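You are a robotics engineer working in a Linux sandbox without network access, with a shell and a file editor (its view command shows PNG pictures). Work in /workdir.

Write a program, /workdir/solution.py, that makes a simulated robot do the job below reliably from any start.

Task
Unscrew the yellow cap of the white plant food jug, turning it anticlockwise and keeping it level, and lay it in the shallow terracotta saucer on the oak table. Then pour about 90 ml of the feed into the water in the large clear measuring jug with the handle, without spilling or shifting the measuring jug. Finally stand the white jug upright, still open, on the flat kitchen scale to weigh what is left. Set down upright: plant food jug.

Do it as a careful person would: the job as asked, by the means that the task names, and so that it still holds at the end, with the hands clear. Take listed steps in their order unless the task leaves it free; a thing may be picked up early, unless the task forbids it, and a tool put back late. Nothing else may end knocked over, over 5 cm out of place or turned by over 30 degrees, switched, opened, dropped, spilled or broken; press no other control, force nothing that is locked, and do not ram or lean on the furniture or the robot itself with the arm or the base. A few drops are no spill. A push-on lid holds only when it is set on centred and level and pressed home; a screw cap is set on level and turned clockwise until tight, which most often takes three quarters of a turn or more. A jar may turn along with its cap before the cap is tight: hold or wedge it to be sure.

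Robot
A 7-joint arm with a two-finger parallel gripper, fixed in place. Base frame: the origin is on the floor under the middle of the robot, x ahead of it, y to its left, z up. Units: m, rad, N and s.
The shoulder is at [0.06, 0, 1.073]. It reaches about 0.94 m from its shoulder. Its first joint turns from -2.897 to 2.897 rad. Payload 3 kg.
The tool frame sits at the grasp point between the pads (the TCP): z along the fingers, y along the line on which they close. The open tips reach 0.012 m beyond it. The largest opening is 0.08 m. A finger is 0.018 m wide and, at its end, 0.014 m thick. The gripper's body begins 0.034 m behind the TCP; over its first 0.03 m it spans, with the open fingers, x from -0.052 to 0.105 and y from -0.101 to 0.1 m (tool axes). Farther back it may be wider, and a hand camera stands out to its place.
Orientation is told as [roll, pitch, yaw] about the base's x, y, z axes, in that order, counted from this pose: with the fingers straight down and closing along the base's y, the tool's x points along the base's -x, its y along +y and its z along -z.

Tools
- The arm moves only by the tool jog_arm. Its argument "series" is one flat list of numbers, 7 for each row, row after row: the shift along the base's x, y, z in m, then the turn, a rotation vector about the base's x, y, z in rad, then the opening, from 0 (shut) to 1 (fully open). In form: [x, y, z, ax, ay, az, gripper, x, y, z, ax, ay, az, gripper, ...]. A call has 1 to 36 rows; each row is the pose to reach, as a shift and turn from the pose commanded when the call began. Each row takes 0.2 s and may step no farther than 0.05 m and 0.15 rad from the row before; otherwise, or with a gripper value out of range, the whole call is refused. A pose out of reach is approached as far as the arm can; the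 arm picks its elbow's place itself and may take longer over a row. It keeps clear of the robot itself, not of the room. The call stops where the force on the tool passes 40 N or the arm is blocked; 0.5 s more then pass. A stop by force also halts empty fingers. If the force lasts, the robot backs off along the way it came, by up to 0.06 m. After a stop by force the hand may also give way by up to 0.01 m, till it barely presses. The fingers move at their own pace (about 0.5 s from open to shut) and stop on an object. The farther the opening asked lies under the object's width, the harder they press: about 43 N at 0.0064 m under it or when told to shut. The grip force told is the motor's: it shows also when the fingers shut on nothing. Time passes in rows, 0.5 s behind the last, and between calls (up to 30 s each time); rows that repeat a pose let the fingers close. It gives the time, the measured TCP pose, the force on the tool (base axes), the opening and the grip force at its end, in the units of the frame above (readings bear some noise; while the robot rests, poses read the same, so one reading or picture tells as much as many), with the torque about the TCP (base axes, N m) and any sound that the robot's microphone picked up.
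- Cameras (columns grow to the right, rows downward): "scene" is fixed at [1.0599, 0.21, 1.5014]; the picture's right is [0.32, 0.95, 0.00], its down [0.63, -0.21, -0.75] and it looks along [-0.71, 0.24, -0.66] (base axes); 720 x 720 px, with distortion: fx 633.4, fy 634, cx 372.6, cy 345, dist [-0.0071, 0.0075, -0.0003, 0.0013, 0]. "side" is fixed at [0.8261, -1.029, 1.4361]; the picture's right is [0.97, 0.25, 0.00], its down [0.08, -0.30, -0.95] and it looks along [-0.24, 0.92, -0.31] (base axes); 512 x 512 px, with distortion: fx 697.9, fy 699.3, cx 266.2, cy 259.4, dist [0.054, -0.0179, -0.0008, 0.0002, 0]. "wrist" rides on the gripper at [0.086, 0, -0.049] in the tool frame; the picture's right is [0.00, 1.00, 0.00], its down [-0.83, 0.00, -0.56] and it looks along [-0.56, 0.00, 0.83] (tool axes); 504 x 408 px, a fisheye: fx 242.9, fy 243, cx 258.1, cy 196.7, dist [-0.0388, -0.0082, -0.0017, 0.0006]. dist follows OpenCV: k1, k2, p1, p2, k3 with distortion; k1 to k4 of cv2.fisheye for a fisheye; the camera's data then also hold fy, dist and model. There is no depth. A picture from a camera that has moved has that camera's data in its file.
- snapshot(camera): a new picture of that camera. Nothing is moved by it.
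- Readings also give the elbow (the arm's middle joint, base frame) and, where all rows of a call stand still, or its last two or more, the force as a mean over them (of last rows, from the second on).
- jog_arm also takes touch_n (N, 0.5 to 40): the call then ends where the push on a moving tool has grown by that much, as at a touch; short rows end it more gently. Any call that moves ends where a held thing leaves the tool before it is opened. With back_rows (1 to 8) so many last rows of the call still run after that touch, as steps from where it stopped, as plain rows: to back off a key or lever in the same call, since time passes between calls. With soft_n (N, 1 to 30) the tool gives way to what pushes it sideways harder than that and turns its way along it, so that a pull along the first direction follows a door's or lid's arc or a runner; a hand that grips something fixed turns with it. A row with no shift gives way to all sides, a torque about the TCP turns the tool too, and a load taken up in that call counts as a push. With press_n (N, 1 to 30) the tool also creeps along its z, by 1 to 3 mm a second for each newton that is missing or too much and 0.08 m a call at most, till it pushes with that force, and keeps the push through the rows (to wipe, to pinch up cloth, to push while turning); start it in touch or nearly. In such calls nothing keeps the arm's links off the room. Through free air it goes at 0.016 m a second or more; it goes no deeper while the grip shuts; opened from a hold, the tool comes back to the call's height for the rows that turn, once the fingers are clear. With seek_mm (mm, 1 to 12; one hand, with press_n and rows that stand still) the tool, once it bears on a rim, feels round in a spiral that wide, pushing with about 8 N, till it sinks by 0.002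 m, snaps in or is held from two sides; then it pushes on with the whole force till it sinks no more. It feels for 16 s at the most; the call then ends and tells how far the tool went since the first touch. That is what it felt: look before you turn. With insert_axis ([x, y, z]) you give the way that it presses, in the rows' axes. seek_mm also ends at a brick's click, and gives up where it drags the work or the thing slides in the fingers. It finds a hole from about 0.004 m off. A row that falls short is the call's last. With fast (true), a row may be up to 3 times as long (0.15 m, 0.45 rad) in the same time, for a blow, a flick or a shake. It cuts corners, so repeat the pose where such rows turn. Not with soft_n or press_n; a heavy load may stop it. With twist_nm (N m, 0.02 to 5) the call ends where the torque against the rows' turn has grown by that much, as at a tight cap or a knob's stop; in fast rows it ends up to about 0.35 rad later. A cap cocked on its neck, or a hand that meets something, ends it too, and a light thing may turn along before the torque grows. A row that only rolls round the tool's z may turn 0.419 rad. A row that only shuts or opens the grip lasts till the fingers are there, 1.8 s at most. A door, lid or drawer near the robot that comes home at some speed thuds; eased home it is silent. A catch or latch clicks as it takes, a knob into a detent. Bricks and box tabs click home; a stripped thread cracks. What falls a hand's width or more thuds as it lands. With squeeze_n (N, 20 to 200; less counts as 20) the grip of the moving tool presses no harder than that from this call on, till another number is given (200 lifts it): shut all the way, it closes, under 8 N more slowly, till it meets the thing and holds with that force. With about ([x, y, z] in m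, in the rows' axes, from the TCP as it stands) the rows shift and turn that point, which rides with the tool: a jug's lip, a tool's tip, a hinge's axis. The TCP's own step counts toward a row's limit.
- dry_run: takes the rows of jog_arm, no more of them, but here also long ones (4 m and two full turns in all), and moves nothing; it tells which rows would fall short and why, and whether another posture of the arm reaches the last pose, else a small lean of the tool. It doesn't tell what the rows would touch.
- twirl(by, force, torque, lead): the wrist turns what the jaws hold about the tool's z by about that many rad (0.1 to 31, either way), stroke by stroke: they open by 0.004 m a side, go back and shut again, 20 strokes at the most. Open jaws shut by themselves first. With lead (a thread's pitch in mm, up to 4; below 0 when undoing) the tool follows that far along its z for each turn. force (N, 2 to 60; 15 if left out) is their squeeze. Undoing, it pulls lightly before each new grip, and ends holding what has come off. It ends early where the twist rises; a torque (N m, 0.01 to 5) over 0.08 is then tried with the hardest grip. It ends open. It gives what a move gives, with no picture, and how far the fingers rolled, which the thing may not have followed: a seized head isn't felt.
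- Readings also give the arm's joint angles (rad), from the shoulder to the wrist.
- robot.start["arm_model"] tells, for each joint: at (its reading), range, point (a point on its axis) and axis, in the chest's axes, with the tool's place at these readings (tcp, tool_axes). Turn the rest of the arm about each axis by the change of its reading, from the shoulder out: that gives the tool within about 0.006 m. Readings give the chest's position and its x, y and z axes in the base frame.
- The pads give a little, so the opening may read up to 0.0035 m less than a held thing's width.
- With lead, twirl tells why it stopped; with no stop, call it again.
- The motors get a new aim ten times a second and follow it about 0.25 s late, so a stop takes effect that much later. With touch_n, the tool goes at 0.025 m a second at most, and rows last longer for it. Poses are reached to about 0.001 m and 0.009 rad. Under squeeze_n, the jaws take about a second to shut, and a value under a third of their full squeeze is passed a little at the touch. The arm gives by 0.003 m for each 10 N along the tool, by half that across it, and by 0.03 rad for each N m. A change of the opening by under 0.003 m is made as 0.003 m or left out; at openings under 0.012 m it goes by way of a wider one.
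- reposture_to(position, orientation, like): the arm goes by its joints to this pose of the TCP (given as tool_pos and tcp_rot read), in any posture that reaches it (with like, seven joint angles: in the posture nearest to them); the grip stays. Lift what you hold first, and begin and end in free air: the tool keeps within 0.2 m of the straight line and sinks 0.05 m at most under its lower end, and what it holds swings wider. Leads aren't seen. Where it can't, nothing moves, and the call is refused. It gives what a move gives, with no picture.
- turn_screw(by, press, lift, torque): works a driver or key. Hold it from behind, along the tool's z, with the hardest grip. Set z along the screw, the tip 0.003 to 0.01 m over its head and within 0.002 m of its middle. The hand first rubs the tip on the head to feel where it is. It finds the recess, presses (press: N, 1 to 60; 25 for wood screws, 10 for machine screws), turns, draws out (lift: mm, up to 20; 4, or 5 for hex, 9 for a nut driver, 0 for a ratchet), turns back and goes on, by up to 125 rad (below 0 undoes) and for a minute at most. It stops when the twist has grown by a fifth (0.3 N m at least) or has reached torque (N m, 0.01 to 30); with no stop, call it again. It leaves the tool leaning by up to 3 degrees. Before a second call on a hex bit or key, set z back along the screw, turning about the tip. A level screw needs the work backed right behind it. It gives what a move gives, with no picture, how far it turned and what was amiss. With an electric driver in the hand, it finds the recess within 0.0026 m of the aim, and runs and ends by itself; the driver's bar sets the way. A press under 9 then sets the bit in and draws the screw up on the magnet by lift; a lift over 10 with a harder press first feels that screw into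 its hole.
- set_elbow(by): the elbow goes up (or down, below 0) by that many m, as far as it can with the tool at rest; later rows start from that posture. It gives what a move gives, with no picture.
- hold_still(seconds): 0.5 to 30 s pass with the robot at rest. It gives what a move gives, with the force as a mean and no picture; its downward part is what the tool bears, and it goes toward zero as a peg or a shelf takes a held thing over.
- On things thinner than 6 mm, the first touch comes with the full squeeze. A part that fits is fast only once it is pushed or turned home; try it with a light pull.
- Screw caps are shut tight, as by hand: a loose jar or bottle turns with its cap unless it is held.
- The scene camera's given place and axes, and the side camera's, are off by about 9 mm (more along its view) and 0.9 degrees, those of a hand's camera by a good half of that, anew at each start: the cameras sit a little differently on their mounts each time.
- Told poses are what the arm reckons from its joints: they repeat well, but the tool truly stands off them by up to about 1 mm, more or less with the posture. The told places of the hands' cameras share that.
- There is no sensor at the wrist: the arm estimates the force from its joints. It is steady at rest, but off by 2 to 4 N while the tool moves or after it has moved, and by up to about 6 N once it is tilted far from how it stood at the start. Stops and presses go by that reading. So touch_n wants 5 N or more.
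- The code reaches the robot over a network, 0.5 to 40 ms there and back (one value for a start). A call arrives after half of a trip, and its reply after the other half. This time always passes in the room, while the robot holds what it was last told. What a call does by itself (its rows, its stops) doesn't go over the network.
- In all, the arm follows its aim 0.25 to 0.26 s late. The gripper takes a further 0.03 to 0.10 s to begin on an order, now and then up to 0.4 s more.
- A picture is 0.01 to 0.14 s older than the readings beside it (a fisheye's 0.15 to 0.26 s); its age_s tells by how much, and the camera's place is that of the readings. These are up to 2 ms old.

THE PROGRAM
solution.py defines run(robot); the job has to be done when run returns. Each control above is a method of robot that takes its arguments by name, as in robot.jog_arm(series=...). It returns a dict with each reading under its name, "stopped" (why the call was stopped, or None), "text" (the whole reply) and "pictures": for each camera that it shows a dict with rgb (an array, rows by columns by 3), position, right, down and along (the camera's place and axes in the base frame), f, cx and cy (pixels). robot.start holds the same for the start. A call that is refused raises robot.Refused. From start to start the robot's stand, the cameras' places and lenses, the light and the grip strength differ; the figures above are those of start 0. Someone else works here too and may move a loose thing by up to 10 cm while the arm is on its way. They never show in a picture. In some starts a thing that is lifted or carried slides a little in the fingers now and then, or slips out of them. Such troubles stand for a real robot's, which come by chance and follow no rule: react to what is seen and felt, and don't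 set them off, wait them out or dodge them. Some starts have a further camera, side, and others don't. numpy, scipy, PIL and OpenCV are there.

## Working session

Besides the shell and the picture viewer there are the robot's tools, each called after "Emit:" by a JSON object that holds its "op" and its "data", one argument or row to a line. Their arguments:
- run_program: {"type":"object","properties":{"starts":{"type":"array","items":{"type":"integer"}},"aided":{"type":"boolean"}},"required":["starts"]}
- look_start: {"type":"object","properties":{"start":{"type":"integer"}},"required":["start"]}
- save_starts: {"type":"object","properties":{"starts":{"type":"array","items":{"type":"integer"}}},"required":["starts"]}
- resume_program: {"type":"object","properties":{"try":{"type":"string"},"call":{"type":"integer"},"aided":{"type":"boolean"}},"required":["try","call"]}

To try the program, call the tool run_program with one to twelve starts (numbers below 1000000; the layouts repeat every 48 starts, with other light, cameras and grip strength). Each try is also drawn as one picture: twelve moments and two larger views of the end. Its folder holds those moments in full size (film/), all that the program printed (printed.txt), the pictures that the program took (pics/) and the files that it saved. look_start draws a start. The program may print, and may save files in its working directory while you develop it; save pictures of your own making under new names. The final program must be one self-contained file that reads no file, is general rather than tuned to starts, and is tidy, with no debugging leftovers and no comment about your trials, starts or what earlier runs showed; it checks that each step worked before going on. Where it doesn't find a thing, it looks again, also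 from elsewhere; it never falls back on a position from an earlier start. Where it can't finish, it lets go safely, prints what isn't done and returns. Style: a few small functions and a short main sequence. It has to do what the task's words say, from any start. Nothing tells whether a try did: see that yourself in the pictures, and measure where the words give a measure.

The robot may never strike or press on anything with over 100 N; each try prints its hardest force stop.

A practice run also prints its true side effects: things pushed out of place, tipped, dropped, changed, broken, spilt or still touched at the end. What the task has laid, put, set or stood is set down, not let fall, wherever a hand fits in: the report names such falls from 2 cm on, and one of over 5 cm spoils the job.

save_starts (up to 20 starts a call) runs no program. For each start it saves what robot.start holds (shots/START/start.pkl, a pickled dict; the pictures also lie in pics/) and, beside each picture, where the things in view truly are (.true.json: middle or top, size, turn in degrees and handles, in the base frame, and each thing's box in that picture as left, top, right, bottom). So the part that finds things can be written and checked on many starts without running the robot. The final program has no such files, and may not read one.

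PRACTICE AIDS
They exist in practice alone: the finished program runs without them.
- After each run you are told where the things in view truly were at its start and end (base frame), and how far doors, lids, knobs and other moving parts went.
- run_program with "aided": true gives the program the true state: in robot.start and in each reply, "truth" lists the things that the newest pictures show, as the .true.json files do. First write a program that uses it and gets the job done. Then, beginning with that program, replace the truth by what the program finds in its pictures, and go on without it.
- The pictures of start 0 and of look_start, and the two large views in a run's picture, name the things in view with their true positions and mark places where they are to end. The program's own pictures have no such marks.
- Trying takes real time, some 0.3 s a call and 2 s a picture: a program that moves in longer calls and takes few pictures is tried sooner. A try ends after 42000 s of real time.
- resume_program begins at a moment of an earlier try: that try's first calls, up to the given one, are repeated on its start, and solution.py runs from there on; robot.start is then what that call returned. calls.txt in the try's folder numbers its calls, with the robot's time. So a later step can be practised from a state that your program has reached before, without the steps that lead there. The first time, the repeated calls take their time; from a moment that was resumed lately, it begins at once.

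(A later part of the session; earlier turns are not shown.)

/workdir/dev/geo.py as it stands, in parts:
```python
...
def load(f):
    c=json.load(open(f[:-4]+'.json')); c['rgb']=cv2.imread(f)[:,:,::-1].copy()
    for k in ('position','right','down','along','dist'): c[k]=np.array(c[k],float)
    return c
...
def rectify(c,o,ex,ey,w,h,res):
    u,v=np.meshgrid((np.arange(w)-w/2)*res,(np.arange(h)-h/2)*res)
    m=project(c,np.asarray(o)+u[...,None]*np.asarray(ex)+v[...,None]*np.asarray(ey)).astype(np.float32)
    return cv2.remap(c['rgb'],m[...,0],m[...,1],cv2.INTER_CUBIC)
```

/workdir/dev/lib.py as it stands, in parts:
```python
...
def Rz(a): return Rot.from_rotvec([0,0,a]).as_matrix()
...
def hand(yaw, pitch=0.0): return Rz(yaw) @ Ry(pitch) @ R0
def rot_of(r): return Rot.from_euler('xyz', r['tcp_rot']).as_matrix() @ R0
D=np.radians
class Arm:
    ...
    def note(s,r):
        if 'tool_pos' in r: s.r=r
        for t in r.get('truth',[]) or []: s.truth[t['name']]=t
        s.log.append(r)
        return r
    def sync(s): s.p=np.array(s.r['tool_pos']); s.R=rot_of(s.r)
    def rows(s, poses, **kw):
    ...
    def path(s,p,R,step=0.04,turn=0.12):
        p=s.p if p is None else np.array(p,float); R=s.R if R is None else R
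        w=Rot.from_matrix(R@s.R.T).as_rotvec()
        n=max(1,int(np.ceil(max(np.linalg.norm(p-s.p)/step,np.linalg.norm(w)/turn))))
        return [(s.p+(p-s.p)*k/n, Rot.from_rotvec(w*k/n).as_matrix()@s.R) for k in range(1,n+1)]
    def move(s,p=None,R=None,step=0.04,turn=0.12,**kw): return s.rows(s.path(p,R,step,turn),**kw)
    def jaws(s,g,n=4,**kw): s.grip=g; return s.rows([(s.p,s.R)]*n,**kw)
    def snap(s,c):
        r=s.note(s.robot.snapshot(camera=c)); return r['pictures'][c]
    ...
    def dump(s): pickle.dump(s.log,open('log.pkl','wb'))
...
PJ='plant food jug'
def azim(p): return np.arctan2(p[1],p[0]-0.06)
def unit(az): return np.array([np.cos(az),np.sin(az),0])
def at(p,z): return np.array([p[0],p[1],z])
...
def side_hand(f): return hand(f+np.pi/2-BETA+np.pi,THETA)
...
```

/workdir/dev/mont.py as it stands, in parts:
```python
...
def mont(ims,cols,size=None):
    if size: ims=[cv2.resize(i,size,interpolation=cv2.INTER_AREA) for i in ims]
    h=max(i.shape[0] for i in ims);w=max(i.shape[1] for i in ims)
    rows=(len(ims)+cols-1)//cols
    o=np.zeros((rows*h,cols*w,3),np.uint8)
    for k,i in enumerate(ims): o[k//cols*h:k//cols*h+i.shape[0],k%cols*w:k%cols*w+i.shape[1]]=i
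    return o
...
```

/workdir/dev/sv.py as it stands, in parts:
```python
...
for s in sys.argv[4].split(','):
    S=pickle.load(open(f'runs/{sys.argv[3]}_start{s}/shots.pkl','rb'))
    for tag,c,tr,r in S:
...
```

View /workdir/view/m.png

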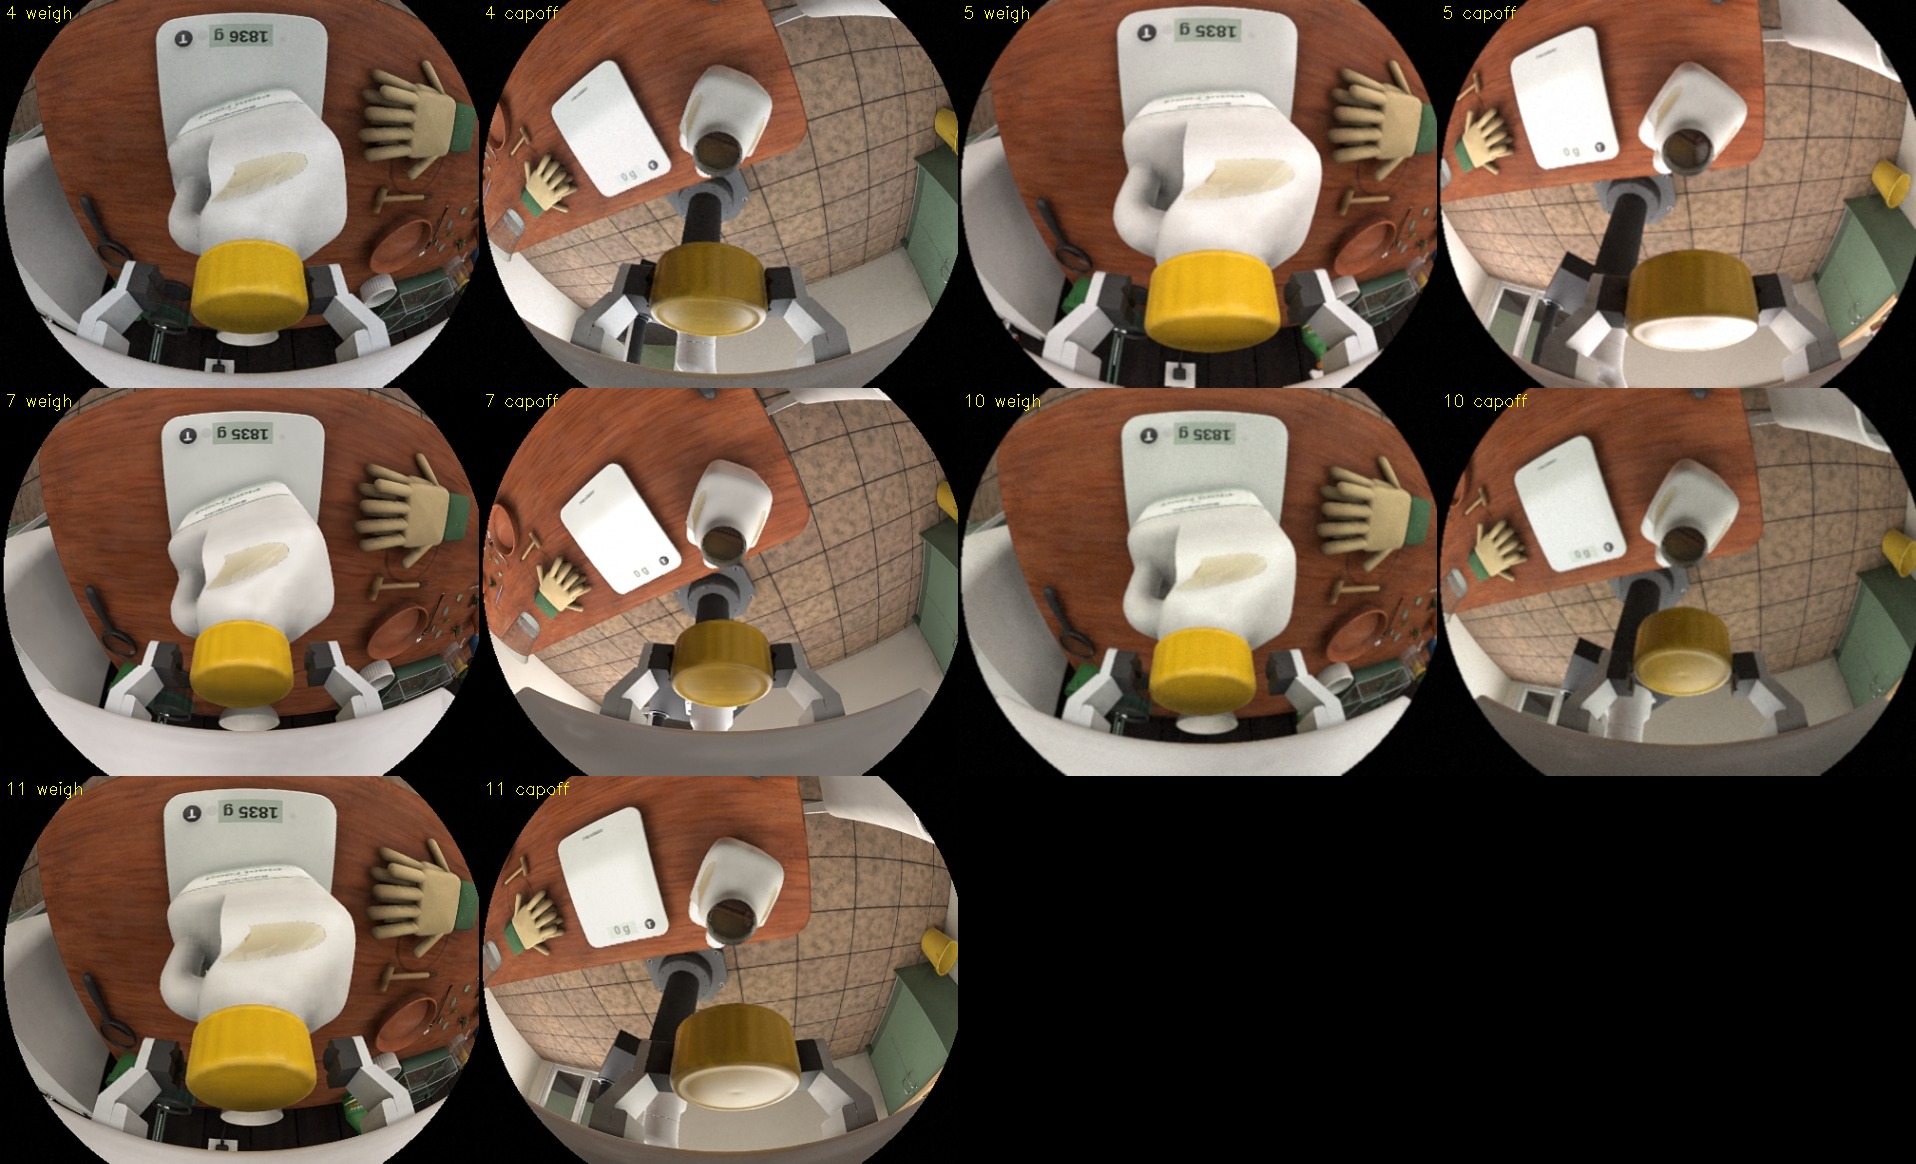

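```bash
cd /workdir; cat > dev/e18.py <<'EOF'
CAMP=np.array([0.086,0,-0.049]); CAMA=np.array([-0.56,0,0.83])
def stretch(p,R):
    w=p-0.207*R[:,2]-[0.06,0,1.073]; h=w@R[:,2]
    return np.hypot(h,np.sqrt(w@w-h*h)-0.088)
def state(a):
    R=a.R; y=np.arctan2(-R[0,1],R[1,1]); th=np.arctan2(-R[:,2]@unit(y),-R[2,2])
    g=azim(a.p)-a.r['joint angles'][6]
    return g+(y-g+np.pi)%(2*np.pi)-np.pi,th
def goto(a,p,y,th=0.0,step=0.04,turn=0.12):
    assert stretch(p,hand(y,th))<0.71,(p,y,th,stretch(p,hand(y,th)))
    y0,t0=state(a); n=max(1,int(np.ceil(max(np.linalg.norm(p-a.p)/step,np.hypot(y-y0,th-t0)/turn))))
    a.rows([(a.p+(p-a.p)*s,hand(y0+(y-y0)*s,t0+(th-t0)*s)) for s in np.arange(1,n+1)/n])
def view(a,tag,X,y,th,dist):
    goto(a,X-hand(y,th)@(CAMP+dist*CAMA),y,th); shot(a,tag)
def shot(a,tag,cam='wrist'):
    c=a.snap(cam); SHOTS.append((tag,c,dict(a.truth),{k:v for k,v in a.r.items() if k not in('pictures','truth')}))
def setdown(a,P,z):
    a.move(at(P,z+0.008),step=0.01); a.move(at(P,z-0.0045),step=0.002)
SHOTS=[]
def run(robot):
    try: go(robot)
    finally: pickle.dump(SHOTS,open('shots.pkl','wb'))
def go(robot):
    a=Arm(robot); t0=time.time()
    J=np.array(a.truth[PJ]['centre']) if PJ in a.truth else np.array([0.4,0.53,0]); az=azim(J); y0=az-1.2
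    goto(a,at(J,1.17)-0.08*unit(az),az); shot(a,'survey'); J=np.array(a.truth['lid']['centre'])+[0,0,0.011]
    S=np.array(a.truth['kitchen scale pan']['top'])
    goto(a,at(S,1.12)-0.1*unit(azim(S)),azim(S)-0.3); shot(a,'park')
    for k,(y,th,d) in enumerate([(2.7,0.5,0.26),(2.7,0,0.17),(1.3,0,0.24),(0,-0.4,0.2),(-1.2,0,0.26)]):
        view(a,'cap%d'%k,J,az+y,th,d)
    goto(a,at(J,1.0),y0); shot(a,'cap5'); J=np.array(a.truth['lid']['centre'])
    a.move(at(J,0.933),step=0.02)
    a.jaws(0.0); shot(a,'held0'); g=a.r['grasp_force']; T0=a.r['wrist_torque'][2]; a.jaws(0.0,n=12,press_n=30); a.sync(); a.move(a.p+[0,0,-0.002]); F=a.r['ft_force'][2]; T=[]
    for k in range(6):
        a.move(None,hand(y0+0.15*k+0.15),turn=0.03); T.append((round(a.r['wrist_torque'][2]-T0,2),a.truth[PJ]['yaw']))
    print('grip',g,'press',F,T); shot(a,'held1')
    a.jaws(0.0,n=12,press_n=1); a.sync()
    a.move(at(J,0.95),step=0.005)
    goto(a,at(S,0.95),D(45),step=0.03); setdown(a,S,0.92); a.jaws(0.8); a.jaws(0.8); shot(a,'weigh'); a.jaws(0.0); a.move(at(S,0.94),step=0.005)
    P=J+0.45*unit(D(-45))-0.02*unit(D(45)); turn=azim(P)-np.pi-D(15)-D(a.truth[PJ]['yaw'])
    turn=(turn+np.pi)%(2*np.pi)-np.pi
    goto(a,at(P,0.94),D(45)+turn,step=0.025,turn=0.1)
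    setdown(a,P,0.902); a.jaws(0.8); a.move(at(P,0.902))
    r=a.note(robot.twirl(by=-8,lead=-3,force=20)); a.sync(); a.grip=0.0
    if 'come off' not in (r['stopped'] or ''): print(r['stopped']); return
    a.move(a.p+[0,0,0.012],step=0.004)
    if a.r['ft_force'][2]<-8: print('still on'); return
    a.move(a.p+[0,0,0.1]); shot(a,'capoff')
    S=np.array(a.truth['plant saucer']['centre']); az=azim(S); u=unit(az)
    goto(a,at(J,1.02),az+0.5); shot(a,'saucer0')
    goto(a,at(J,0.97)+0.08*u,az+np.pi/2); shot(a,'saucer1')
    goto(a,at(J,0.97),az+np.pi)
    rr=min(0.875,np.hypot(S[0]-0.06,S[1])-0.02)
    a.move(np.array([0.06,0,0.84])+(rr-0.01)*u,hand(az+np.pi,D(35))); shot(a,'saucer2')
    a.move(np.array([0.06,0,0.77])+rr*u,step=0.02)
    for k in range(14):
        a.move(a.p+[0,0,-0.002]); 
        if k==0: F0=a.r['ft_force'][2]
        if a.r['ft_force'][2]-F0>5: break
    print('cap down',a.r['tool_pos'][2])
    a.jaws(0.85); a.move(a.p+[0,0,0.1]-0.06*u); shot(a,'saucer3')
    a.grip=1.0
    a.move(at(J,1.05),hand(az+np.pi))
    M=np.array(a.truth['measuring jug']['centre'])-0.02*unit(D(85)); am=azim(M)
    view(a,'mj0',at(M,0.75),am+2.4,0.5,0.36); view(a,'mj1',at(M,0.75),am+0.9,0.0,0.38)
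    view(a,'mj2',at(M,0.76),am-0.1,-0.3,0.38); shot(a,'mjscene','scene'); shot(a,'mjside','side') if 'side' in robot.start['pictures'] else 0
    goto(a,at(J,1.12),azim(J))
    t=a.truth[PJ]; C=at(t['centre'],0.908); f=D(t['yaw'])+np.pi; ac=azim(C)
    view(a,'mouth0',C,ac+0.6,0.0,0.28); view(a,'mouth1',C,ac-0.2,-0.2,0.16); view(a,'mouth2',C,ac-1.6,0.3,0.19)
    H=np.array(t['handles'][0])-0.001*unit(f)+[0,0,0.002]; R=side_hand(f); a.grip=0.4
    goto(a,at(C,1.08)-0.1*unit(f+np.pi/2),ac-np.pi/2,D(45))
    a.move(H-0.12*R[:,2]+[0,0,0.1],R); shot(a,'side0'); a.move(H-0.09*R[:,2]); shot(a,'side1'); a.move(H-0.04*R[:,2],step=0.02); shot(a,'side2')
EOF
cat dev/lib.py dev/e18.py > solution.py
python - <<'EOF'
exec(open('solution.py').read())
for J in ([0.424,0.566,0.942],[0.46,0.531,0.942]):
    J=np.array(J); az=azim(J); M=J+[-0.227,0.192,0]; am=azim(M); C=at(J+0.45*unit(D(-45))-0.02*unit(D(45)),0.908); ac=azim(C)
    V=[(J,az+y,th,d) for y,th,d in [(2.7,0.5,0.26),(2.7,0,0.17),(1.3,0,0.24),(0,-0.4,0.2),(-1.2,0,0.26)]]+[(at(M,0.75),am+2.4,0.5,0.36),(at(M,0.75),am+0.9,0,0.38),(at(M,0.76),am-0.1,-0.3,0.38),(C,ac+0.6,0,0.28),(C,ac-0.2,-0.2,0.16),(C,ac-1.6,0.3,0.19)]
    for X,y,th,d in V: R=hand(y,th); p=X-R@(CAMP+d*CAMA); print(p.round(2),round(stretch(p,R),3),end='; ')
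    print(stretch(np.array([0.935,0,0.75]),hand(np.pi,D(35))))
EOF
```

```text
[0.4  0.55 1.12] 0.517; [0.43 0.57 1.03] 0.617; [0.46 0.53 1.09] 0.617; [0.39 0.51 1.04] 0.459; [0.37 0.58 1.11] 0.616; [0.18 0.75 1.02] 0.614; [0.28 0.66 1.02] 0.629; [0.14 0.57 0.98] 0.434; [0.69 0.18 1.09] 0.606; [0.71 0.23 0.99] 0.571; [0.73 0.22 1.02] 0.638; 0.7139240468695537
[0.44 0.52 1.12] 0.509; [0.47 0.54 1.03] 0.609; [0.49 0.49 1.09] 0.609; [0.42 0.48 1.04] 0.451; [0.4  0.55 1.11] 0.608; [0.22 0.71 1.02] 0.588; [0.31 0.62 1.02] 0.603; [0.17 0.53 0.98] 0.407; [0.72 0.14 1.09] 0.628; [0.74 0.2  0.99] 0.594; [0.77 0.19 1.02] 0.661; 0.7139240468695537
```

Emit:
{"op": "run_program", "data": {
  "starts": [0,1,2,3,9,16,29,137,1006,5023,77778,912345],
  "aided": true
}}

```text
start 0: the program ran to its end; ended at 133 s after 93 calls; force stops 0; side effects: none; picture: runs/021_start0/film.png
truly, at the start (base frame, m): plant food jug middle [0.46, 0.531, 0.845], turned -45.0 degrees; measuring jug middle [0.235, 0.743, 0.792], turned 85.0 degrees; kitchen scale pan top [0.663, 0.38, 0.738], turned -45.0 degrees; lid middle [0.46, 0.531, 0.931], turned -45.0 degrees
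truly, at the end (base frame, m): plant food jug middle [0.763, 0.198, 0.813], turned -178.0 degrees; measuring jug middle [0.235, 0.743, 0.792], turned 85.0 degrees; kitchen scale pan top [0.663, 0.38, 0.738], turned -45.0 degrees; kitchen scale tare button middle [0.629, 0.268, 0.739], slid to -0.0 (shut 0.0, open 0.002); kitchen scale middle [0.651, 0.368, 0.729], turned -45.0 degrees; magnifying glass middle [0.976, 0.332, 0.729], turned 47.0 degrees
truly, parts that move: kitchen scale tare button slides from 0 (shut) to 2 (open) mm: -0 at the start, -0 to -0 on the way, -0 at the end
grip 42.5 press 32.5 [(-0.66, -40.0), (-0.75, -38.0), (-0.6, -36.0), (-0.2, -36.0), (-0.06, -36.0), (-0.07, -35.0)]
cap down 0.7494

start 1: the program ran to its end; ended at 50 s after 33 calls; force stops 0; side effects: plant food/cap is still touched; picture: runs/021_start1/film.png
truly, at the start (base frame, m): plant food jug middle [0.424, 0.495, 0.845], turned -45.0 degrees; measuring jug middle [0.199, 0.708, 0.792], turned 85.0 degrees; kitchen scale pan top [0.628, 0.345, 0.738], turned -45.0 degrees; lid middle [0.424, 0.496, 0.931], turned -45.0 degrees; right work glove middle [0.442, 0.511, 0.744], turned -38.0 degrees; left work glove middle [0.407, 0.484, 0.728], turned -45.0 degrees; kitchen scale middle [0.615, 0.332, 0.729], turned -45.0 degrees; wooden dibber middle [0.506, 0.602, 0.726], turned -45.0 degrees; kitchen scale tare button middle [0.593, 0.233, 0.739], slid to -0.0 (shut 0.0, open 0.002)
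truly, at the end (base frame, m): plant food jug middle [0.629, 0.345, 0.831], turned -3.0 degrees; measuring jug middle [0.199, 0.708, 0.792], turned 85.0 degrees; kitchen scale pan top [0.628, 0.345, 0.738], turned -45.0 degrees; lid middle [0.629, 0.345, 0.918], turned 17.0 degrees; kitchen scale middle [0.615, 0.332, 0.729], turned -45.0 degrees; kitchen scale tare button middle [0.593, 0.233, 0.739], slid to -0.0 (shut 0.0, open 0.002); right work glove middle [0.444, 0.511, 0.744], turned -39.0 degrees; wooden dibber middle [0.506, 0.602, 0.726], turned -45.0 degrees; left work glove middle [0.408, 0.484, 0.728], turned -45.0 degrees; magnifying glass middle [0.94, 0.297, 0.729], turned 47.0 degrees; plant saucer middle [0.559, 0.7, 0.734], turned -45.0 degrees; wire mesh tool pot middle [0.983, 0.488, 0.769], turned -45.0 degrees
truly, parts that move: kitchen scale tare button slides from 0 (shut) to 2 (open) mm: -0 at the start, -0 to -0 on the way, -0 at the end
grip 37.8 press 32.4 [(-0.55, -39.0), (-0.75, -34.0), (-0.5, -31.0), (-0.5, -29.0), (-0.26, -29.0), (-0.17, -29.0)]
SHORT [0.628  0.345  0.9155] [0.6292, 0.3467, 0.9363] [0.464, 0.497, 0.096, 1.733, -0.063, 0.902, -0.202]

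start 2: the program ran to its end; ended at 134 s after 92 calls; force stops 0; side effects: none; picture: runs/021_start2/film.png
truly, at the start (base frame, m): plant food jug middle [0.353, 0.566, 0.845], turned -45.0 degrees; measuring jug middle [0.128, 0.778, 0.792], turned 85.0 degrees; kitchen scale pan top [0.557, 0.416, 0.738], turned -45.0 degrees; lid middle [0.353, 0.566, 0.931], turned -45.0 degrees
truly, at the end (base frame, m): plant food jug middle [0.656, 0.233, 0.813], turned -172.0 degrees; measuring jug middle [0.128, 0.778, 0.792], turned 85.0 degrees; kitchen scale pan top [0.557, 0.416, 0.738], turned -45.0 degrees; kitchen scale tare button middle [0.522, 0.304, 0.739], slid to -0.0 (shut 0.0, open 0.002); kitchen scale middle [0.544, 0.403, 0.729], turned -45.0 degrees
truly, parts that move: kitchen scale tare button slides from 0 (shut) to 2 (open) mm: -0 at the start, -0 to -0 on the way, -0 at the end
grip 49.3 press 33.1 [(-0.51, -41.0), (-0.44, -37.0), (-0.32, -35.0), (-0.18, -34.0), (-0.11, -34.0), (0.06, -34.0)]
cap down 0.752

start 3: the program ran to its end; ended at 137 s after 93 calls; force stops 0; side effects: plant food/cap is still touched; picture: runs/021_start3/film.png
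truly, at the start (base frame, m): plant food jug middle [0.424, 0.566, 0.845], turned -45.0 degrees; measuring jug middle [0.199, 0.778, 0.792], turned 85.0 degrees; kitchen scale pan top [0.628, 0.416, 0.738], turned -45.0 degrees; lid middle [0.424, 0.566, 0.931], turned -45.0 degrees; kitchen scale tare button middle [0.593, 0.303, 0.739], slid to -0.0 (shut 0.0, open 0.002); right work glove middle [0.442, 0.582, 0.744], turned -38.0 degrees; left work glove middle [0.407, 0.555, 0.728], turned -45.0 degrees
truly, at the end (base frame, m): plant food jug middle [0.726, 0.237, 0.813], turned -176.0 degrees; measuring jug middle [0.199, 0.778, 0.792], turned 85.0 degrees; kitchen scale pan top [0.628, 0.416, 0.738], turned -45.0 degrees; lid middle [0.668, 0.198, 0.83], turned 158.0 degrees; kitchen scale tare button middle [0.593, 0.303, 0.739], slid to -0.0 (shut 0.0, open 0.002); kitchen scale middle [0.615, 0.403, 0.729], turned -45.0 degrees
truly, parts that move: kitchen scale tare button slides from 0 (shut) to 2 (open) mm: -0 at the start, -0 to -0 on the way, -0 at the end
grip 41.8 press 31.9 [(-0.71, -40.0), (-0.64, -37.0), (-0.75, -35.0), (-0.38, -35.0), (-0.23, -34.0), (-0.27, -34.0)]
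cap down 0.7522

start 9: the program ran to its end; ended at 134 s after 91 calls; force stops 0; side effects: plant food/cap is still touched; picture: runs/021_start9/film.png
truly, at the start (base frame, m): plant food jug middle [0.424, 0.566, 0.845], turned -45.0 degrees; measuring jug middle [0.199, 0.778, 0.792], turned 85.0 degrees; kitchen scale pan top [0.628, 0.416, 0.738], turned -45.0 degrees
truly, at the end (base frame, m): plant food jug middle [0.726, 0.236, 0.813], turned -176.0 degrees; measuring jug middle [0.199, 0.778, 0.792], turned 85.0 degrees; kitchen scale pan top [0.628, 0.416, 0.738], turned -45.0 degrees; lid middle [0.668, 0.199, 0.829], turned 159.0 degrees; kitchen scale tare button middle [0.593, 0.303, 0.739], slid to -0.0 (shut 0.0, open 0.002); kitchen scale middle [0.615, 0.403, 0.729], turned -45.0 degrees; magnifying glass middle [0.94, 0.368, 0.729], turned 47.0 degrees
truly, parts that move: kitchen scale tare button slides from 0 (shut) to 2 (open) mm: -0 at the start, -0 to -0 on the way, -0 at the end
grip 50.3 press 33.2 [(-0.55, -41.0), (-0.54, -39.0), (-0.38, -37.0), (-0.11, -37.0), (-0.06, -37.0), (-0.04, -36.0)]
cap down 0.7519

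start 16: the program ran to its end; ended at 135 s after 92 calls; force stops 0; side effects: none; picture: runs/021_start16/film.png
truly, at the start (base frame, m): plant food jug middle [0.354, 0.495, 0.845], turned -45.0 degrees; measuring jug middle [0.129, 0.708, 0.792], turned 85.0 degrees; kitchen scale pan top [0.557, 0.345, 0.738], turned -45.0 degrees; lid middle [0.354, 0.496, 0.931], turned -45.0 degrees; right work glove middle [0.371, 0.511, 0.744], turned -38.0 degrees; left work glove middle [0.337, 0.484, 0.728], turned -45.0 degrees
truly, at the end (base frame, m): plant food jug middle [0.657, 0.165, 0.813], turned -176.0 degrees; measuring jug middle [0.129, 0.708, 0.792], turned 85.0 degrees; kitchen scale pan top [0.557, 0.345, 0.738], turned -45.0 degrees; kitchen scale tare button middle [0.523, 0.233, 0.739], slid to -0.0 (shut 0.0, open 0.002); kitchen scale middle [0.544, 0.332, 0.729], turned -45.0 degrees; magnifying glass middle [0.87, 0.297, 0.729], turned 47.0 degrees
truly, parts that move: kitchen scale tare button slides from 0 (shut) to 2 (open) mm: -0 at the start, -0 to -0 on the way, -0 at the end
grip 41.1 press 32.6 [(-0.67, -39.0), (-0.61, -36.0), (-0.48, -34.0), (-0.25, -33.0), (-0.08, -33.0), (-0.08, -33.0)]
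cap down 0.7511

start 29: the program ran to its end; ended at 133 s after 91 calls; force stops 0; side effects: none; picture: runs/021_start29/film.png
truly, at the start (base frame, m): plant food jug middle [0.389, 0.531, 0.845], turned -45.0 degrees; measuring jug middle [0.164, 0.743, 0.792], turned 85.0 degrees; kitchen scale pan top [0.593, 0.38, 0.738], turned -45.0 degrees; lid middle [0.389, 0.531, 0.931], turned -45.0 degrees
truly, at the end (base frame, m): plant food jug middle [0.692, 0.198, 0.813], turned -177.0 degrees; measuring jug middle [0.164, 0.743, 0.792], turned 85.0 degrees; kitchen scale pan top [0.593, 0.38, 0.738], turned -45.0 degrees; kitchen scale tare button middle [0.558, 0.268, 0.739], slid to -0.0 (shut 0.0, open 0.002); kitchen scale middle [0.58, 0.368, 0.729], turned -45.0 degrees
truly, parts that move: kitchen scale tare button slides from 0 (shut) to 2 (open) mm: -0 at the start, -0 to -0 on the way, -0 at the end
grip 40.8 press 33.1 [(-0.62, -39.0), (-0.49, -35.0), (-0.56, -33.0), (-0.29, -32.0), (-0.07, -32.0), (-0.11, -32.0)]
cap down 0.7533
NOTE heard: thud

start 137: the program ran to its end; ended at 139 s after 95 calls; force stops 0; side effects: none; picture: runs/021_start137/film.png
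truly, at the start (base frame, m): plant food jug middle [0.389, 0.531, 0.845], turned -45.0 degrees; measuring jug middle [0.164, 0.743, 0.792], turned 85.0 degrees; kitchen scale pan top [0.593, 0.38, 0.738], turned -45.0 degrees; lid middle [0.389, 0.531, 0.931], turned -45.0 degrees
truly, at the end (base frame, m): plant food jug middle [0.69, 0.199, 0.813], turned -177.0 degrees; measuring jug middle [0.164, 0.743, 0.792], turned 85.0 degrees; kitchen scale pan top [0.593, 0.38, 0.738], turned -45.0 degrees; kitchen scale tare button middle [0.558, 0.268, 0.739], slid to -0.0 (shut 0.0, open 0.002); kitchen scale middle [0.58, 0.368, 0.729], turned -45.0 degrees
truly, parts that move: kitchen scale tare button slides from 0 (shut) to 2 (open) mm: -0 at the start, -0 to -0 on the way, -0 at the end
grip 41.9 press 32.4 [(-0.74, -39.0), (-0.53, -35.0), (-0.42, -32.0), (-0.32, -31.0), (-0.14, -31.0), (-0.24, -30.0)]
STOPPED stopped in row 9: the held thing left the tool; the commanded pose is now the measured one
cap down 0.744

start 1006: the program ran to its end; ended at 132 s after 92 calls; force stops 0; side effects: none; picture: runs/021_start1006/film.png
truly, at the start (base frame, m): plant food jug middle [0.389, 0.531, 0.845], turned -45.0 degrees; measuring jug middle [0.164, 0.743, 0.792], turned 85.0 degrees; kitchen scale pan top [0.592, 0.381, 0.738], turned -45.0 degrees; lid middle [0.389, 0.531, 0.931], turned -45.0 degrees
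truly, at the end (base frame, m): plant food jug middle [0.691, 0.199, 0.813], turned -178.0 degrees; measuring jug middle [0.164, 0.743, 0.792], turned 85.0 degrees; kitchen scale pan top [0.592, 0.381, 0.738], turned -45.0 degrees; kitchen scale tare button middle [0.558, 0.268, 0.739], slid to -0.0 (shut 0.0, open 0.002); kitchen scale middle [0.58, 0.368, 0.729], turned -45.0 degrees; magnifying glass middle [0.905, 0.333, 0.729], turned 47.0 degrees
truly, parts that move: kitchen scale tare button slides from 0 (shut) to 2 (open) mm: -0 at the start, -0 to -0 on the way, -0 at the end
grip 39.0 press 33.2 [(-0.56, -39.0), (-0.54, -35.0), (-0.52, -33.0), (-0.27, -33.0), (-0.22, -32.0), (-0.08, -32.0)]
cap down 0.7509

start 5023: the program ran to its end; ended at 73 s after 44 calls; force stops 0; side effects: none; picture: runs/021_start5023/film.png
truly, at the start (base frame, m): plant food jug middle [0.354, 0.566, 0.845], turned -45.0 degrees; measuring jug middle [0.129, 0.778, 0.792], turned 85.0 degrees; kitchen scale pan top [0.557, 0.416, 0.738], turned -45.0 degrees
truly, at the end (base frame, m): plant food jug middle [0.447, 0.477, 0.823], turned -51.0 degrees; measuring jug middle [0.129, 0.778, 0.792], turned 85.0 degrees; kitchen scale pan top [0.56, 0.413, 0.738], turned -45.0 degrees; kitchen scale tare button middle [0.525, 0.301, 0.739], slid to -0.0 (shut 0.0, open 0.002); kitchen scale middle [0.547, 0.401, 0.729], turned -45.0 degrees; lid middle [0.463, 0.458, 0.906], turned 0.0 degrees; magnifying glass middle [0.87, 0.368, 0.729], turned 47.0 degrees; wire mesh tool pot middle [0.912, 0.559, 0.769], turned -45.0 degrees
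truly, parts that move: kitchen scale tare button slides from 0 (shut) to 2 (open) mm: -0 at the start, -0 to -0 on the way, -0 at the end
grip 40.0 press 35.3 [(-0.81, -43.0), (-0.65, -42.0), (-0.32, -41.0), (-0.17, -40.0), (-0.29, -40.0), (-0.09, -40.0)]
STOPPED stopped in row 5: the held thing left the tool; the commanded pose is now the measured one
the jaws are shut, and hold nothing

start 77778: the program ran to its end; ended at 64 s after 41 calls; force stops 0; side effects: plant food/cap is still touched; picture: runs/021_start77778/film.png
truly, at the start (base frame, m): plant food jug middle [0.459, 0.531, 0.845], turned -45.0 degrees; measuring jug middle [0.234, 0.743, 0.792], turned 85.0 degrees; kitchen scale pan top [0.663, 0.381, 0.738], turned -45.0 degrees; lid middle [0.459, 0.531, 0.931], turned -45.0 degrees; right work glove middle [0.477, 0.546, 0.744], turned -38.0 degrees; left work glove middle [0.443, 0.52, 0.728], turned -45.0 degrees
truly, at the end (base frame, m): plant food jug middle [0.718, 0.253, 0.829], turned -26.0 degrees; measuring jug middle [0.234, 0.743, 0.792], turned 85.0 degrees; kitchen scale pan top [0.663, 0.381, 0.738], turned -45.0 degrees; lid middle [0.747, 0.215, 0.901], turned 1.0 degrees; kitchen scale tare button middle [0.628, 0.268, 0.739], slid to -0.0 (shut 0.0, open 0.002); kitchen scale middle [0.65, 0.368, 0.729], turned -45.0 degrees; magnifying glass middle [0.976, 0.333, 0.729], turned 47.0 degrees; plastic plant pot middle [1.092, 0.442, 0.762], turned -45.0 degrees; wire mesh tool pot middle [1.018, 0.524, 0.769], turned -45.0 degrees
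truly, parts that move: kitchen scale tare button slides from 0 (shut) to 2 (open) mm: -0 at the start, -0 to -0 on the way, -0 at the end
grip 40.1 press 32.8 [(-0.4, -39.0), (-0.46, -36.0), (-0.42, -34.0), (-0.21, -33.0), (-0.16, -32.0), (-0.16, -32.0)]
STOPPED stopped in row 1: the held thing left the tool; the commanded pose is now the measured one
SHORT [0.7631 0.1987 0.8975] [0.7678, 0.1957, 0.9139] [0.279, 0.745, -0.01, 1.374, 0.002, 1.018, -0.499]

start 912345: the program ran to its end; ended at 130 s after 92 calls; force stops 0; side effects: none; picture: runs/021_start912345/film.png
truly, at the start (base frame, m): plant food jug middle [0.424, 0.566, 0.845], turned -45.0 degrees; measuring jug middle [0.199, 0.778, 0.792], turned 85.0 degrees; kitchen scale pan top [0.628, 0.416, 0.738], turned -45.0 degrees; lid middle [0.424, 0.566, 0.931], turned -45.0 degrees; kitchen scale tare button middle [0.593, 0.303, 0.739], slid to -0.0 (shut 0.0, open 0.002)
truly, at the end (base frame, m): plant food jug middle [0.727, 0.232, 0.813], turned -175.0 degrees; measuring jug middle [0.199, 0.778, 0.792], turned 85.0 degrees; kitchen scale pan top [0.628, 0.416, 0.738], turned -45.0 degrees; kitchen scale tare button middle [0.593, 0.303, 0.739], slid to -0.0 (shut 0.0, open 0.002); kitchen scale middle [0.615, 0.403, 0.729], turned -45.0 degrees; magnifying glass middle [0.94, 0.368, 0.729], turned 47.0 degrees
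truly, parts that move: kitchen scale tare button slides from 0 (shut) to 2 (open) mm: -0 at the start, -0 to -0 on the way, -0 at the end
grip 44.7 press 32.2 [(-0.65, -43.0), (-0.44, -40.0), (-0.35, -39.0), (-0.07, -38.0), (-0.1, -38.0), (-0.09, -38.0)]
cap down 0.7525
```

```bash
cd /workdir; python - <<'EOF'
import pickle,glob,sys; sys.path.insert(0,'dev')
from geo import *; from mont import mont
ims=[]
for d in sorted(glob.glob('runs/021_*')):
    S={t:(c,tr,r) for t,c,tr,r in pickle.load(open(d+'/shots.pkl','rb'))}; row=[]
    if 'weigh' in S: row.append(np.rot90(S['weigh'][0]['rgb'][0:100,152:352],2))
    else: row.append(np.zeros((100,200,3),np.uint8))
    if 'mouth1' in S:
        c,tr,r=S['mouth1']; C=np.array(tr['plant food jug']['centre']); C[2]=0.908; row.append(rectify(c,C,c['right'],c['down'],200,200,0.00035))
    else: row.append(np.zeros((200,200,3),np.uint8))
    im=np.vstack(row)[:,:,::-1].copy(); cv2.putText(im,d[14:],(2,14),0,0.5,(0,255,255),1); ims.append(im)
cv2.imwrite('view/m.png',mont(ims,6))
EOF
```

```text
(no output)
```

View /workdir/view/m.png

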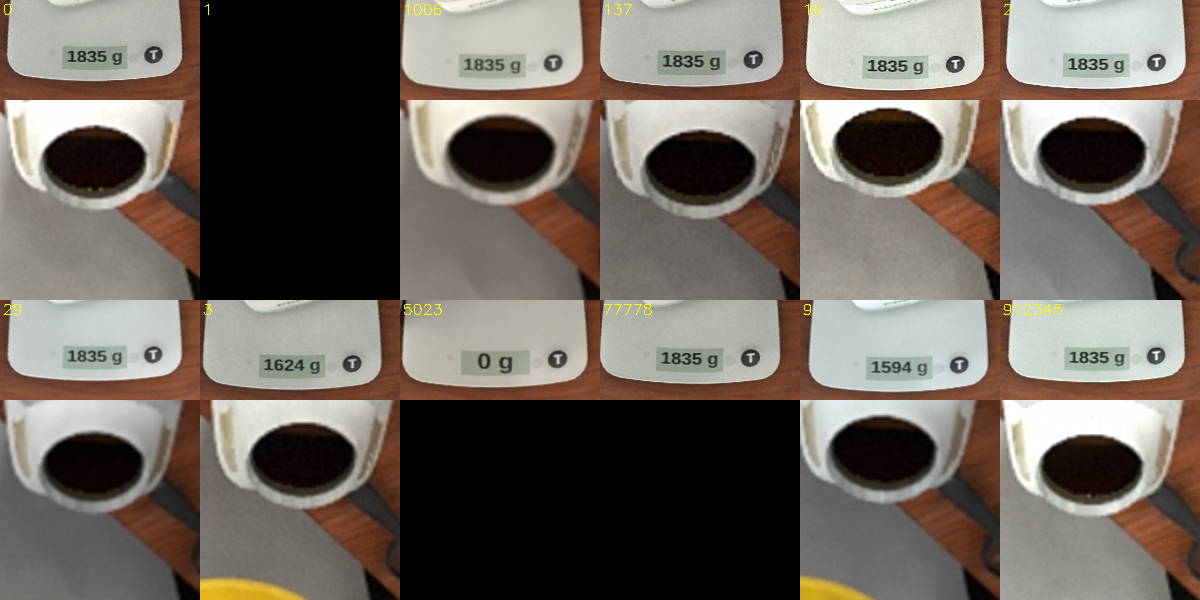

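```bash
cd /workdir; python - <<'EOF'
import pickle,glob,sys; sys.path.insert(0,'dev')
from geo import *; from mont import mont
ims=[]
for s,tags in (('3',['held0','held1','weigh','capoff','saucer3']),('9',['held1','weigh','saucer3']),('29',['weigh','saucer3']),('1',['held0','held1']),('137',['capoff','saucer0']),('5023',['held1'])):
    S={t:(c,tr,r) for t,c,tr,r in pickle.load(open(f'runs/021_start{s}/shots.pkl','rb'))}
    for t in tags:
        c,tr,r=S[t]; im=cv2.resize(np.asarray(c['rgb'])[200:400,110:410,::-1],None,fx=1.25,fy=1.25,interpolation=cv2.INTER_CUBIC); cv2.putText(im,s+' '+t,(2,14),0,0.5,(0,255,255),1); ims.append(im)
        print(s,t,r['tool_pos'],r['opening'],r['ft_force'],tr['lid']['centre'],tr['lid']['tilt'])
cv2.imwrite('view/m.png',mont(ims,5))
for s in ('1','5023','77778'):
    try: L=pickle.load(open(f'runs/021_start{s}/log.pkl','rb'))
    except Exception as e: print(s,e); continue
    for r in L[-12:]:
        if 'tool_pos' in r:
            T={t['name']:t for t in r['truth']}; print(s,r['t'],r['tool_pos'],r['opening'],r['grasp_force'],r['ft_force'],T['lid']['centre'],T['plant food jug']['tilt'],(r['stopped'] or '')[:40])
EOF
```

```text
3 held0 [0.4242, 0.5658, 0.9333] 0.0471 [-0.2, 0.7, -1.9] [0.424, 0.566, 0.931] 0
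3 held1 [0.4268, 0.5679, 0.9336] 0.0471 [0.7, -3.3, 31.2] [0.427, 0.568, 0.932] 1
3 weigh [0.6252, 0.4169, 0.9198] 0.0637 [-0.1, 1.8, -3.4] [0.632, 0.411, 0.918] 0
3 capoff [0.7259, 0.2361, 1.0203] 0.0469 [0.3, 0.1, -0.8] [0.726, 0.236, 1.018] 1
3 saucer3 [0.5031, 0.6843, 0.8458] 0.0679 [-0.3, -0.1, -1.6] [0.495, 0.691, 0.845] 36
9 held1 [0.4258, 0.5683, 0.9333] 0.0471 [-1.0, -5.1, 34.4] [0.426, 0.569, 0.932] 1
9 weigh [0.6271, 0.4168, 0.9195] 0.0639 [0.7, 1.9, -0.9] [0.634, 0.412, 0.918] 0
9 saucer3 [0.5028, 0.6852, 0.8486] 0.0683 [-1.0, -1.3, 0.5] [0.495, 0.692, 0.848] 35
29 weigh [0.5917, 0.3797, 0.9191] 0.0635 [0.2, -0.4, 2.7] [0.592, 0.38, 0.918] 0
29 saucer3 [0.4804, 0.6672, 0.8495] 0.0682 [-1.3, -0.6, 1.2] [0.472, 0.674, 0.847] 36
1 held0 [0.4234, 0.4964, 0.9327] 0.047 [0.1, -0.1, -0.7] [0.424, 0.496, 0.931] 0
1 held1 [0.4267, 0.4989, 0.9323] 0.047 [0.0, -0.9, 30.4] [0.427, 0.498, 0.931] 1
137 capoff [0.6908, 0.1973, 1.0218] 0.0466 [-2.1, 0.2, 1.2] [0.69, 0.199, 1.006] 3
137 saucer0 [0.3886, 0.5309, 1.0202] 0.0462 [-2.4, 0.3, 2.7] [0.388, 0.531, 1.004] 2
5023 held1 [0.355, 0.5697, 0.9333] 0.0477 [0.1, 1.5, 32.4] [0.354, 0.57, 0.932] 1
1 32.1 [0.4255, 0.4967, 0.9325] 0.047 37.9 [-2.6, -4.6, 31.8] [0.426, 0.496, 0.931] 1 
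1 33.7 [0.4261, 0.4973, 0.9323] 0.047 38.2 [-1.5, -3.1, 34.3] [0.427, 0.497, 0.931] 1 
1 35.2 [0.4265, 0.4977, 0.9323] 0.047 38.2 [0.0, -2.7, 30.2] [0.427, 0.497, 0.931] 1 
1 37.0 [0.4266, 0.4983, 0.9324] 0.0474 37.5 [1.2, -2.3, 30.4] [0.427, 0.498, 0.931] 1 
1 38.7 [0.4267, 0.4989, 0.9323] 0.047 37.9 [1.5, -2.3, 31.7] [0.427, 0.498, 0.931] 1 
1 40.5 [0.4267, 0.4989, 0.9323] 0.047 37.6 [0.0, -0.9, 30.4] [0.427, 0.498, 0.931] 1 
1 43.5 [0.4259, 0.4966, 0.9327] 0.047 37.6 [3.8, 0.5, 2.5] [0.427, 0.496, 0.932] 0 
1 44.9 [0.4226, 0.4958, 0.9506] 0.0462 34.1 [0.6, -1.7, 1.7] [0.422, 0.495, 0.932] 1 
1 47.3 [0.6262, 0.3445, 0.9417] 0.0459 37.8 [-0.7, 1.6, -13.6] [0.626, 0.343, 0.923] 0 
1 48.4 [0.6278, 0.3454, 0.9365] 0.0459 38.0 [-2.8, -3.8, 9.5] [0.628, 0.344, 0.918] 0 
1 50.4 [0.6292, 0.3467, 0.9363] 0.0459 37.7 [-6.2, -4.2, 30.9] [0.629, 0.345, 0.918] 0 
5023 [Errno 2] No such file or directory: 'runs/021_start5023/log.pkl'
77778 42.7 [0.4574, 0.5314, 0.9496] 0.047 40.1 [-0.3, 0.7, -16.5] [0.458, 0.532, 0.948] 1 
77778 45.2 [0.6616, 0.3808, 0.9491] 0.047 40.2 [-1.9, -0.1, -16.4] [0.662, 0.382, 0.947] 1 
77778 46.5 [0.6616, 0.3814, 0.9266] 0.047 39.9 [-0.1, 0.9, -14.8] [0.662, 0.382, 0.925] 1 
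77778 48.4 [0.6619, 0.3806, 0.9197] 0.047 39.3 [-0.6, -0.3, -3.9] [0.662, 0.382, 0.918] 0 
77778 51.2 [0.6613, 0.3799, 0.9199] 0.0638 0.1 [-2.4, 1.0, 2.0] [0.662, 0.381, 0.918] 0 
77778 52.5 [0.6613, 0.3799, 0.9198] 0.0638 0.0 [-2.4, 1.2, 2.1] [0.662, 0.381, 0.918] 0 
77778 54.1 [0.6613, 0.3798, 0.9199] 0.0469 40.2 [-1.9, 0.9, 2.0] [0.662, 0.381, 0.918] 0 
77778 55.7 [0.6621, 0.3818, 0.9455] 0.0376 0.1 [0.5, 0.6, 3.4] [0.648, 0.385, 0.918] 0 
77778 56.7 [0.6617, 0.3808, 0.9411] 0.0 27.6 [-0.4, 0.0, 3.0] [0.649, 0.384, 0.918] 0 stopped in row 1: the held thing left th
77778 61.6 [0.7653, 0.1975, 0.9171] 0.0 27.3 [-0.1, -1.3, 12.3] [0.744, 0.218, 0.903] 32 
77778 63.5 [0.7678, 0.1957, 0.9139] 0.0 26.8 [3.3, -5.5, 26.4] [0.747, 0.215, 0.901] 33 
```

View /workdir/view/m.png

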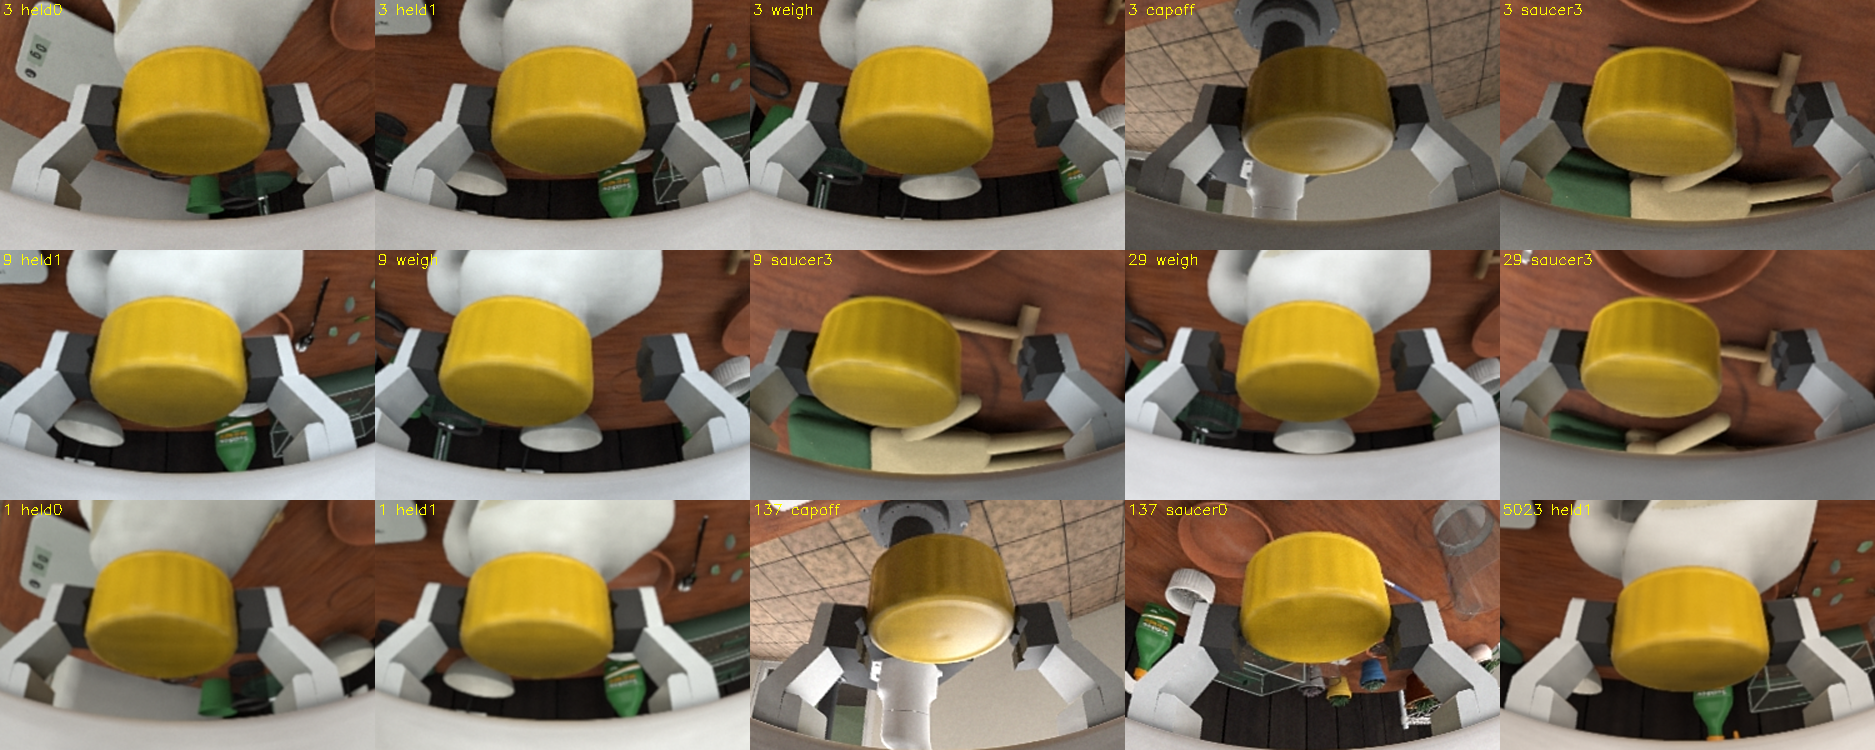

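```bash
cd /workdir; sed -n '40,68p' runs/021_start3/calls.txt | tr '\n' ';'; cat > dev/e19.py <<'EOF'
def rel(a,tag):
    t=a.truth['lid']; print('%-8s'%tag,a.r['opening'],a.r['grasp_force'],a.r['ft_force'],'lid in tool',(rot_of(a.r).T@(np.array(t['centre'])-a.r['tool_pos'])).round(4),t['tilt'],t['yaw'])
def run(robot):
    a=Arm(robot); a.grip=0.85; a.snap('wrist'); rel(a,'start')
    a.jaws(0.85); rel(a,'wait')
    a.jaws(0.0,n=7,squeeze_n=20); rel(a,'soft')
    a.jaws(0.64); rel(a,'0.64'); a.jaws(0.7); rel(a,'0.7'); a.jaws(0.85); rel(a,'open'); a.snap('wrist')
    a.jaws(1.0); rel(a,'full'); p=a.p.copy(); R=a.R.copy()
    a.move(a.p-[0,0,0.003]); rel(a,'press')
    a.move(a.p+0.008*a.R[:,1],step=0.002); rel(a,'push y'); a.move(a.p-0.016*a.R[:,1],step=0.002); rel(a,'pull y'); a.snap('wrist')
    a.move(p); a.move(None,Rz(0.3)@R); rel(a,'twist'); a.move(None,R); rel(a,'twist')
    a.move(a.p+[0,0,0.015]); rel(a,'up'); a.snap('wrist')
EOF
cat dev/lib.py dev/e19.py > solution.py
```

```text
40 64.4 s jog_arm;41 66.4 s jog_arm;42 69.2 s jog_arm;43 69.9 s jog_arm;44 81.5 s twirl;45 82.8 s jog_arm;46 84.0 s jog_arm;47 84.0 s snapshot;48 88.2 s jog_arm;49 88.2 s snapshot;50 90.6 s jog_arm;51 90.6 s snapshot;52 94.0 s jog_arm;53 95.7 s jog_arm;54 95.7 s snapshot;55 97.1 s jog_arm;56 97.8 s jog_arm;57 98.7 s jog_arm;58 99.4 s jog_arm;59 100.2 s jog_arm;60 100.9 s jog_arm;61 101.7 s jog_arm;62 102.4 s jog_arm;63 103.2 s jog_arm;64 103.9 s jog_arm;65 104.7 s jog_arm;66 105.4 s jog_arm;67 106.2 s jog_arm;68 108.4 s jog_arm;
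```

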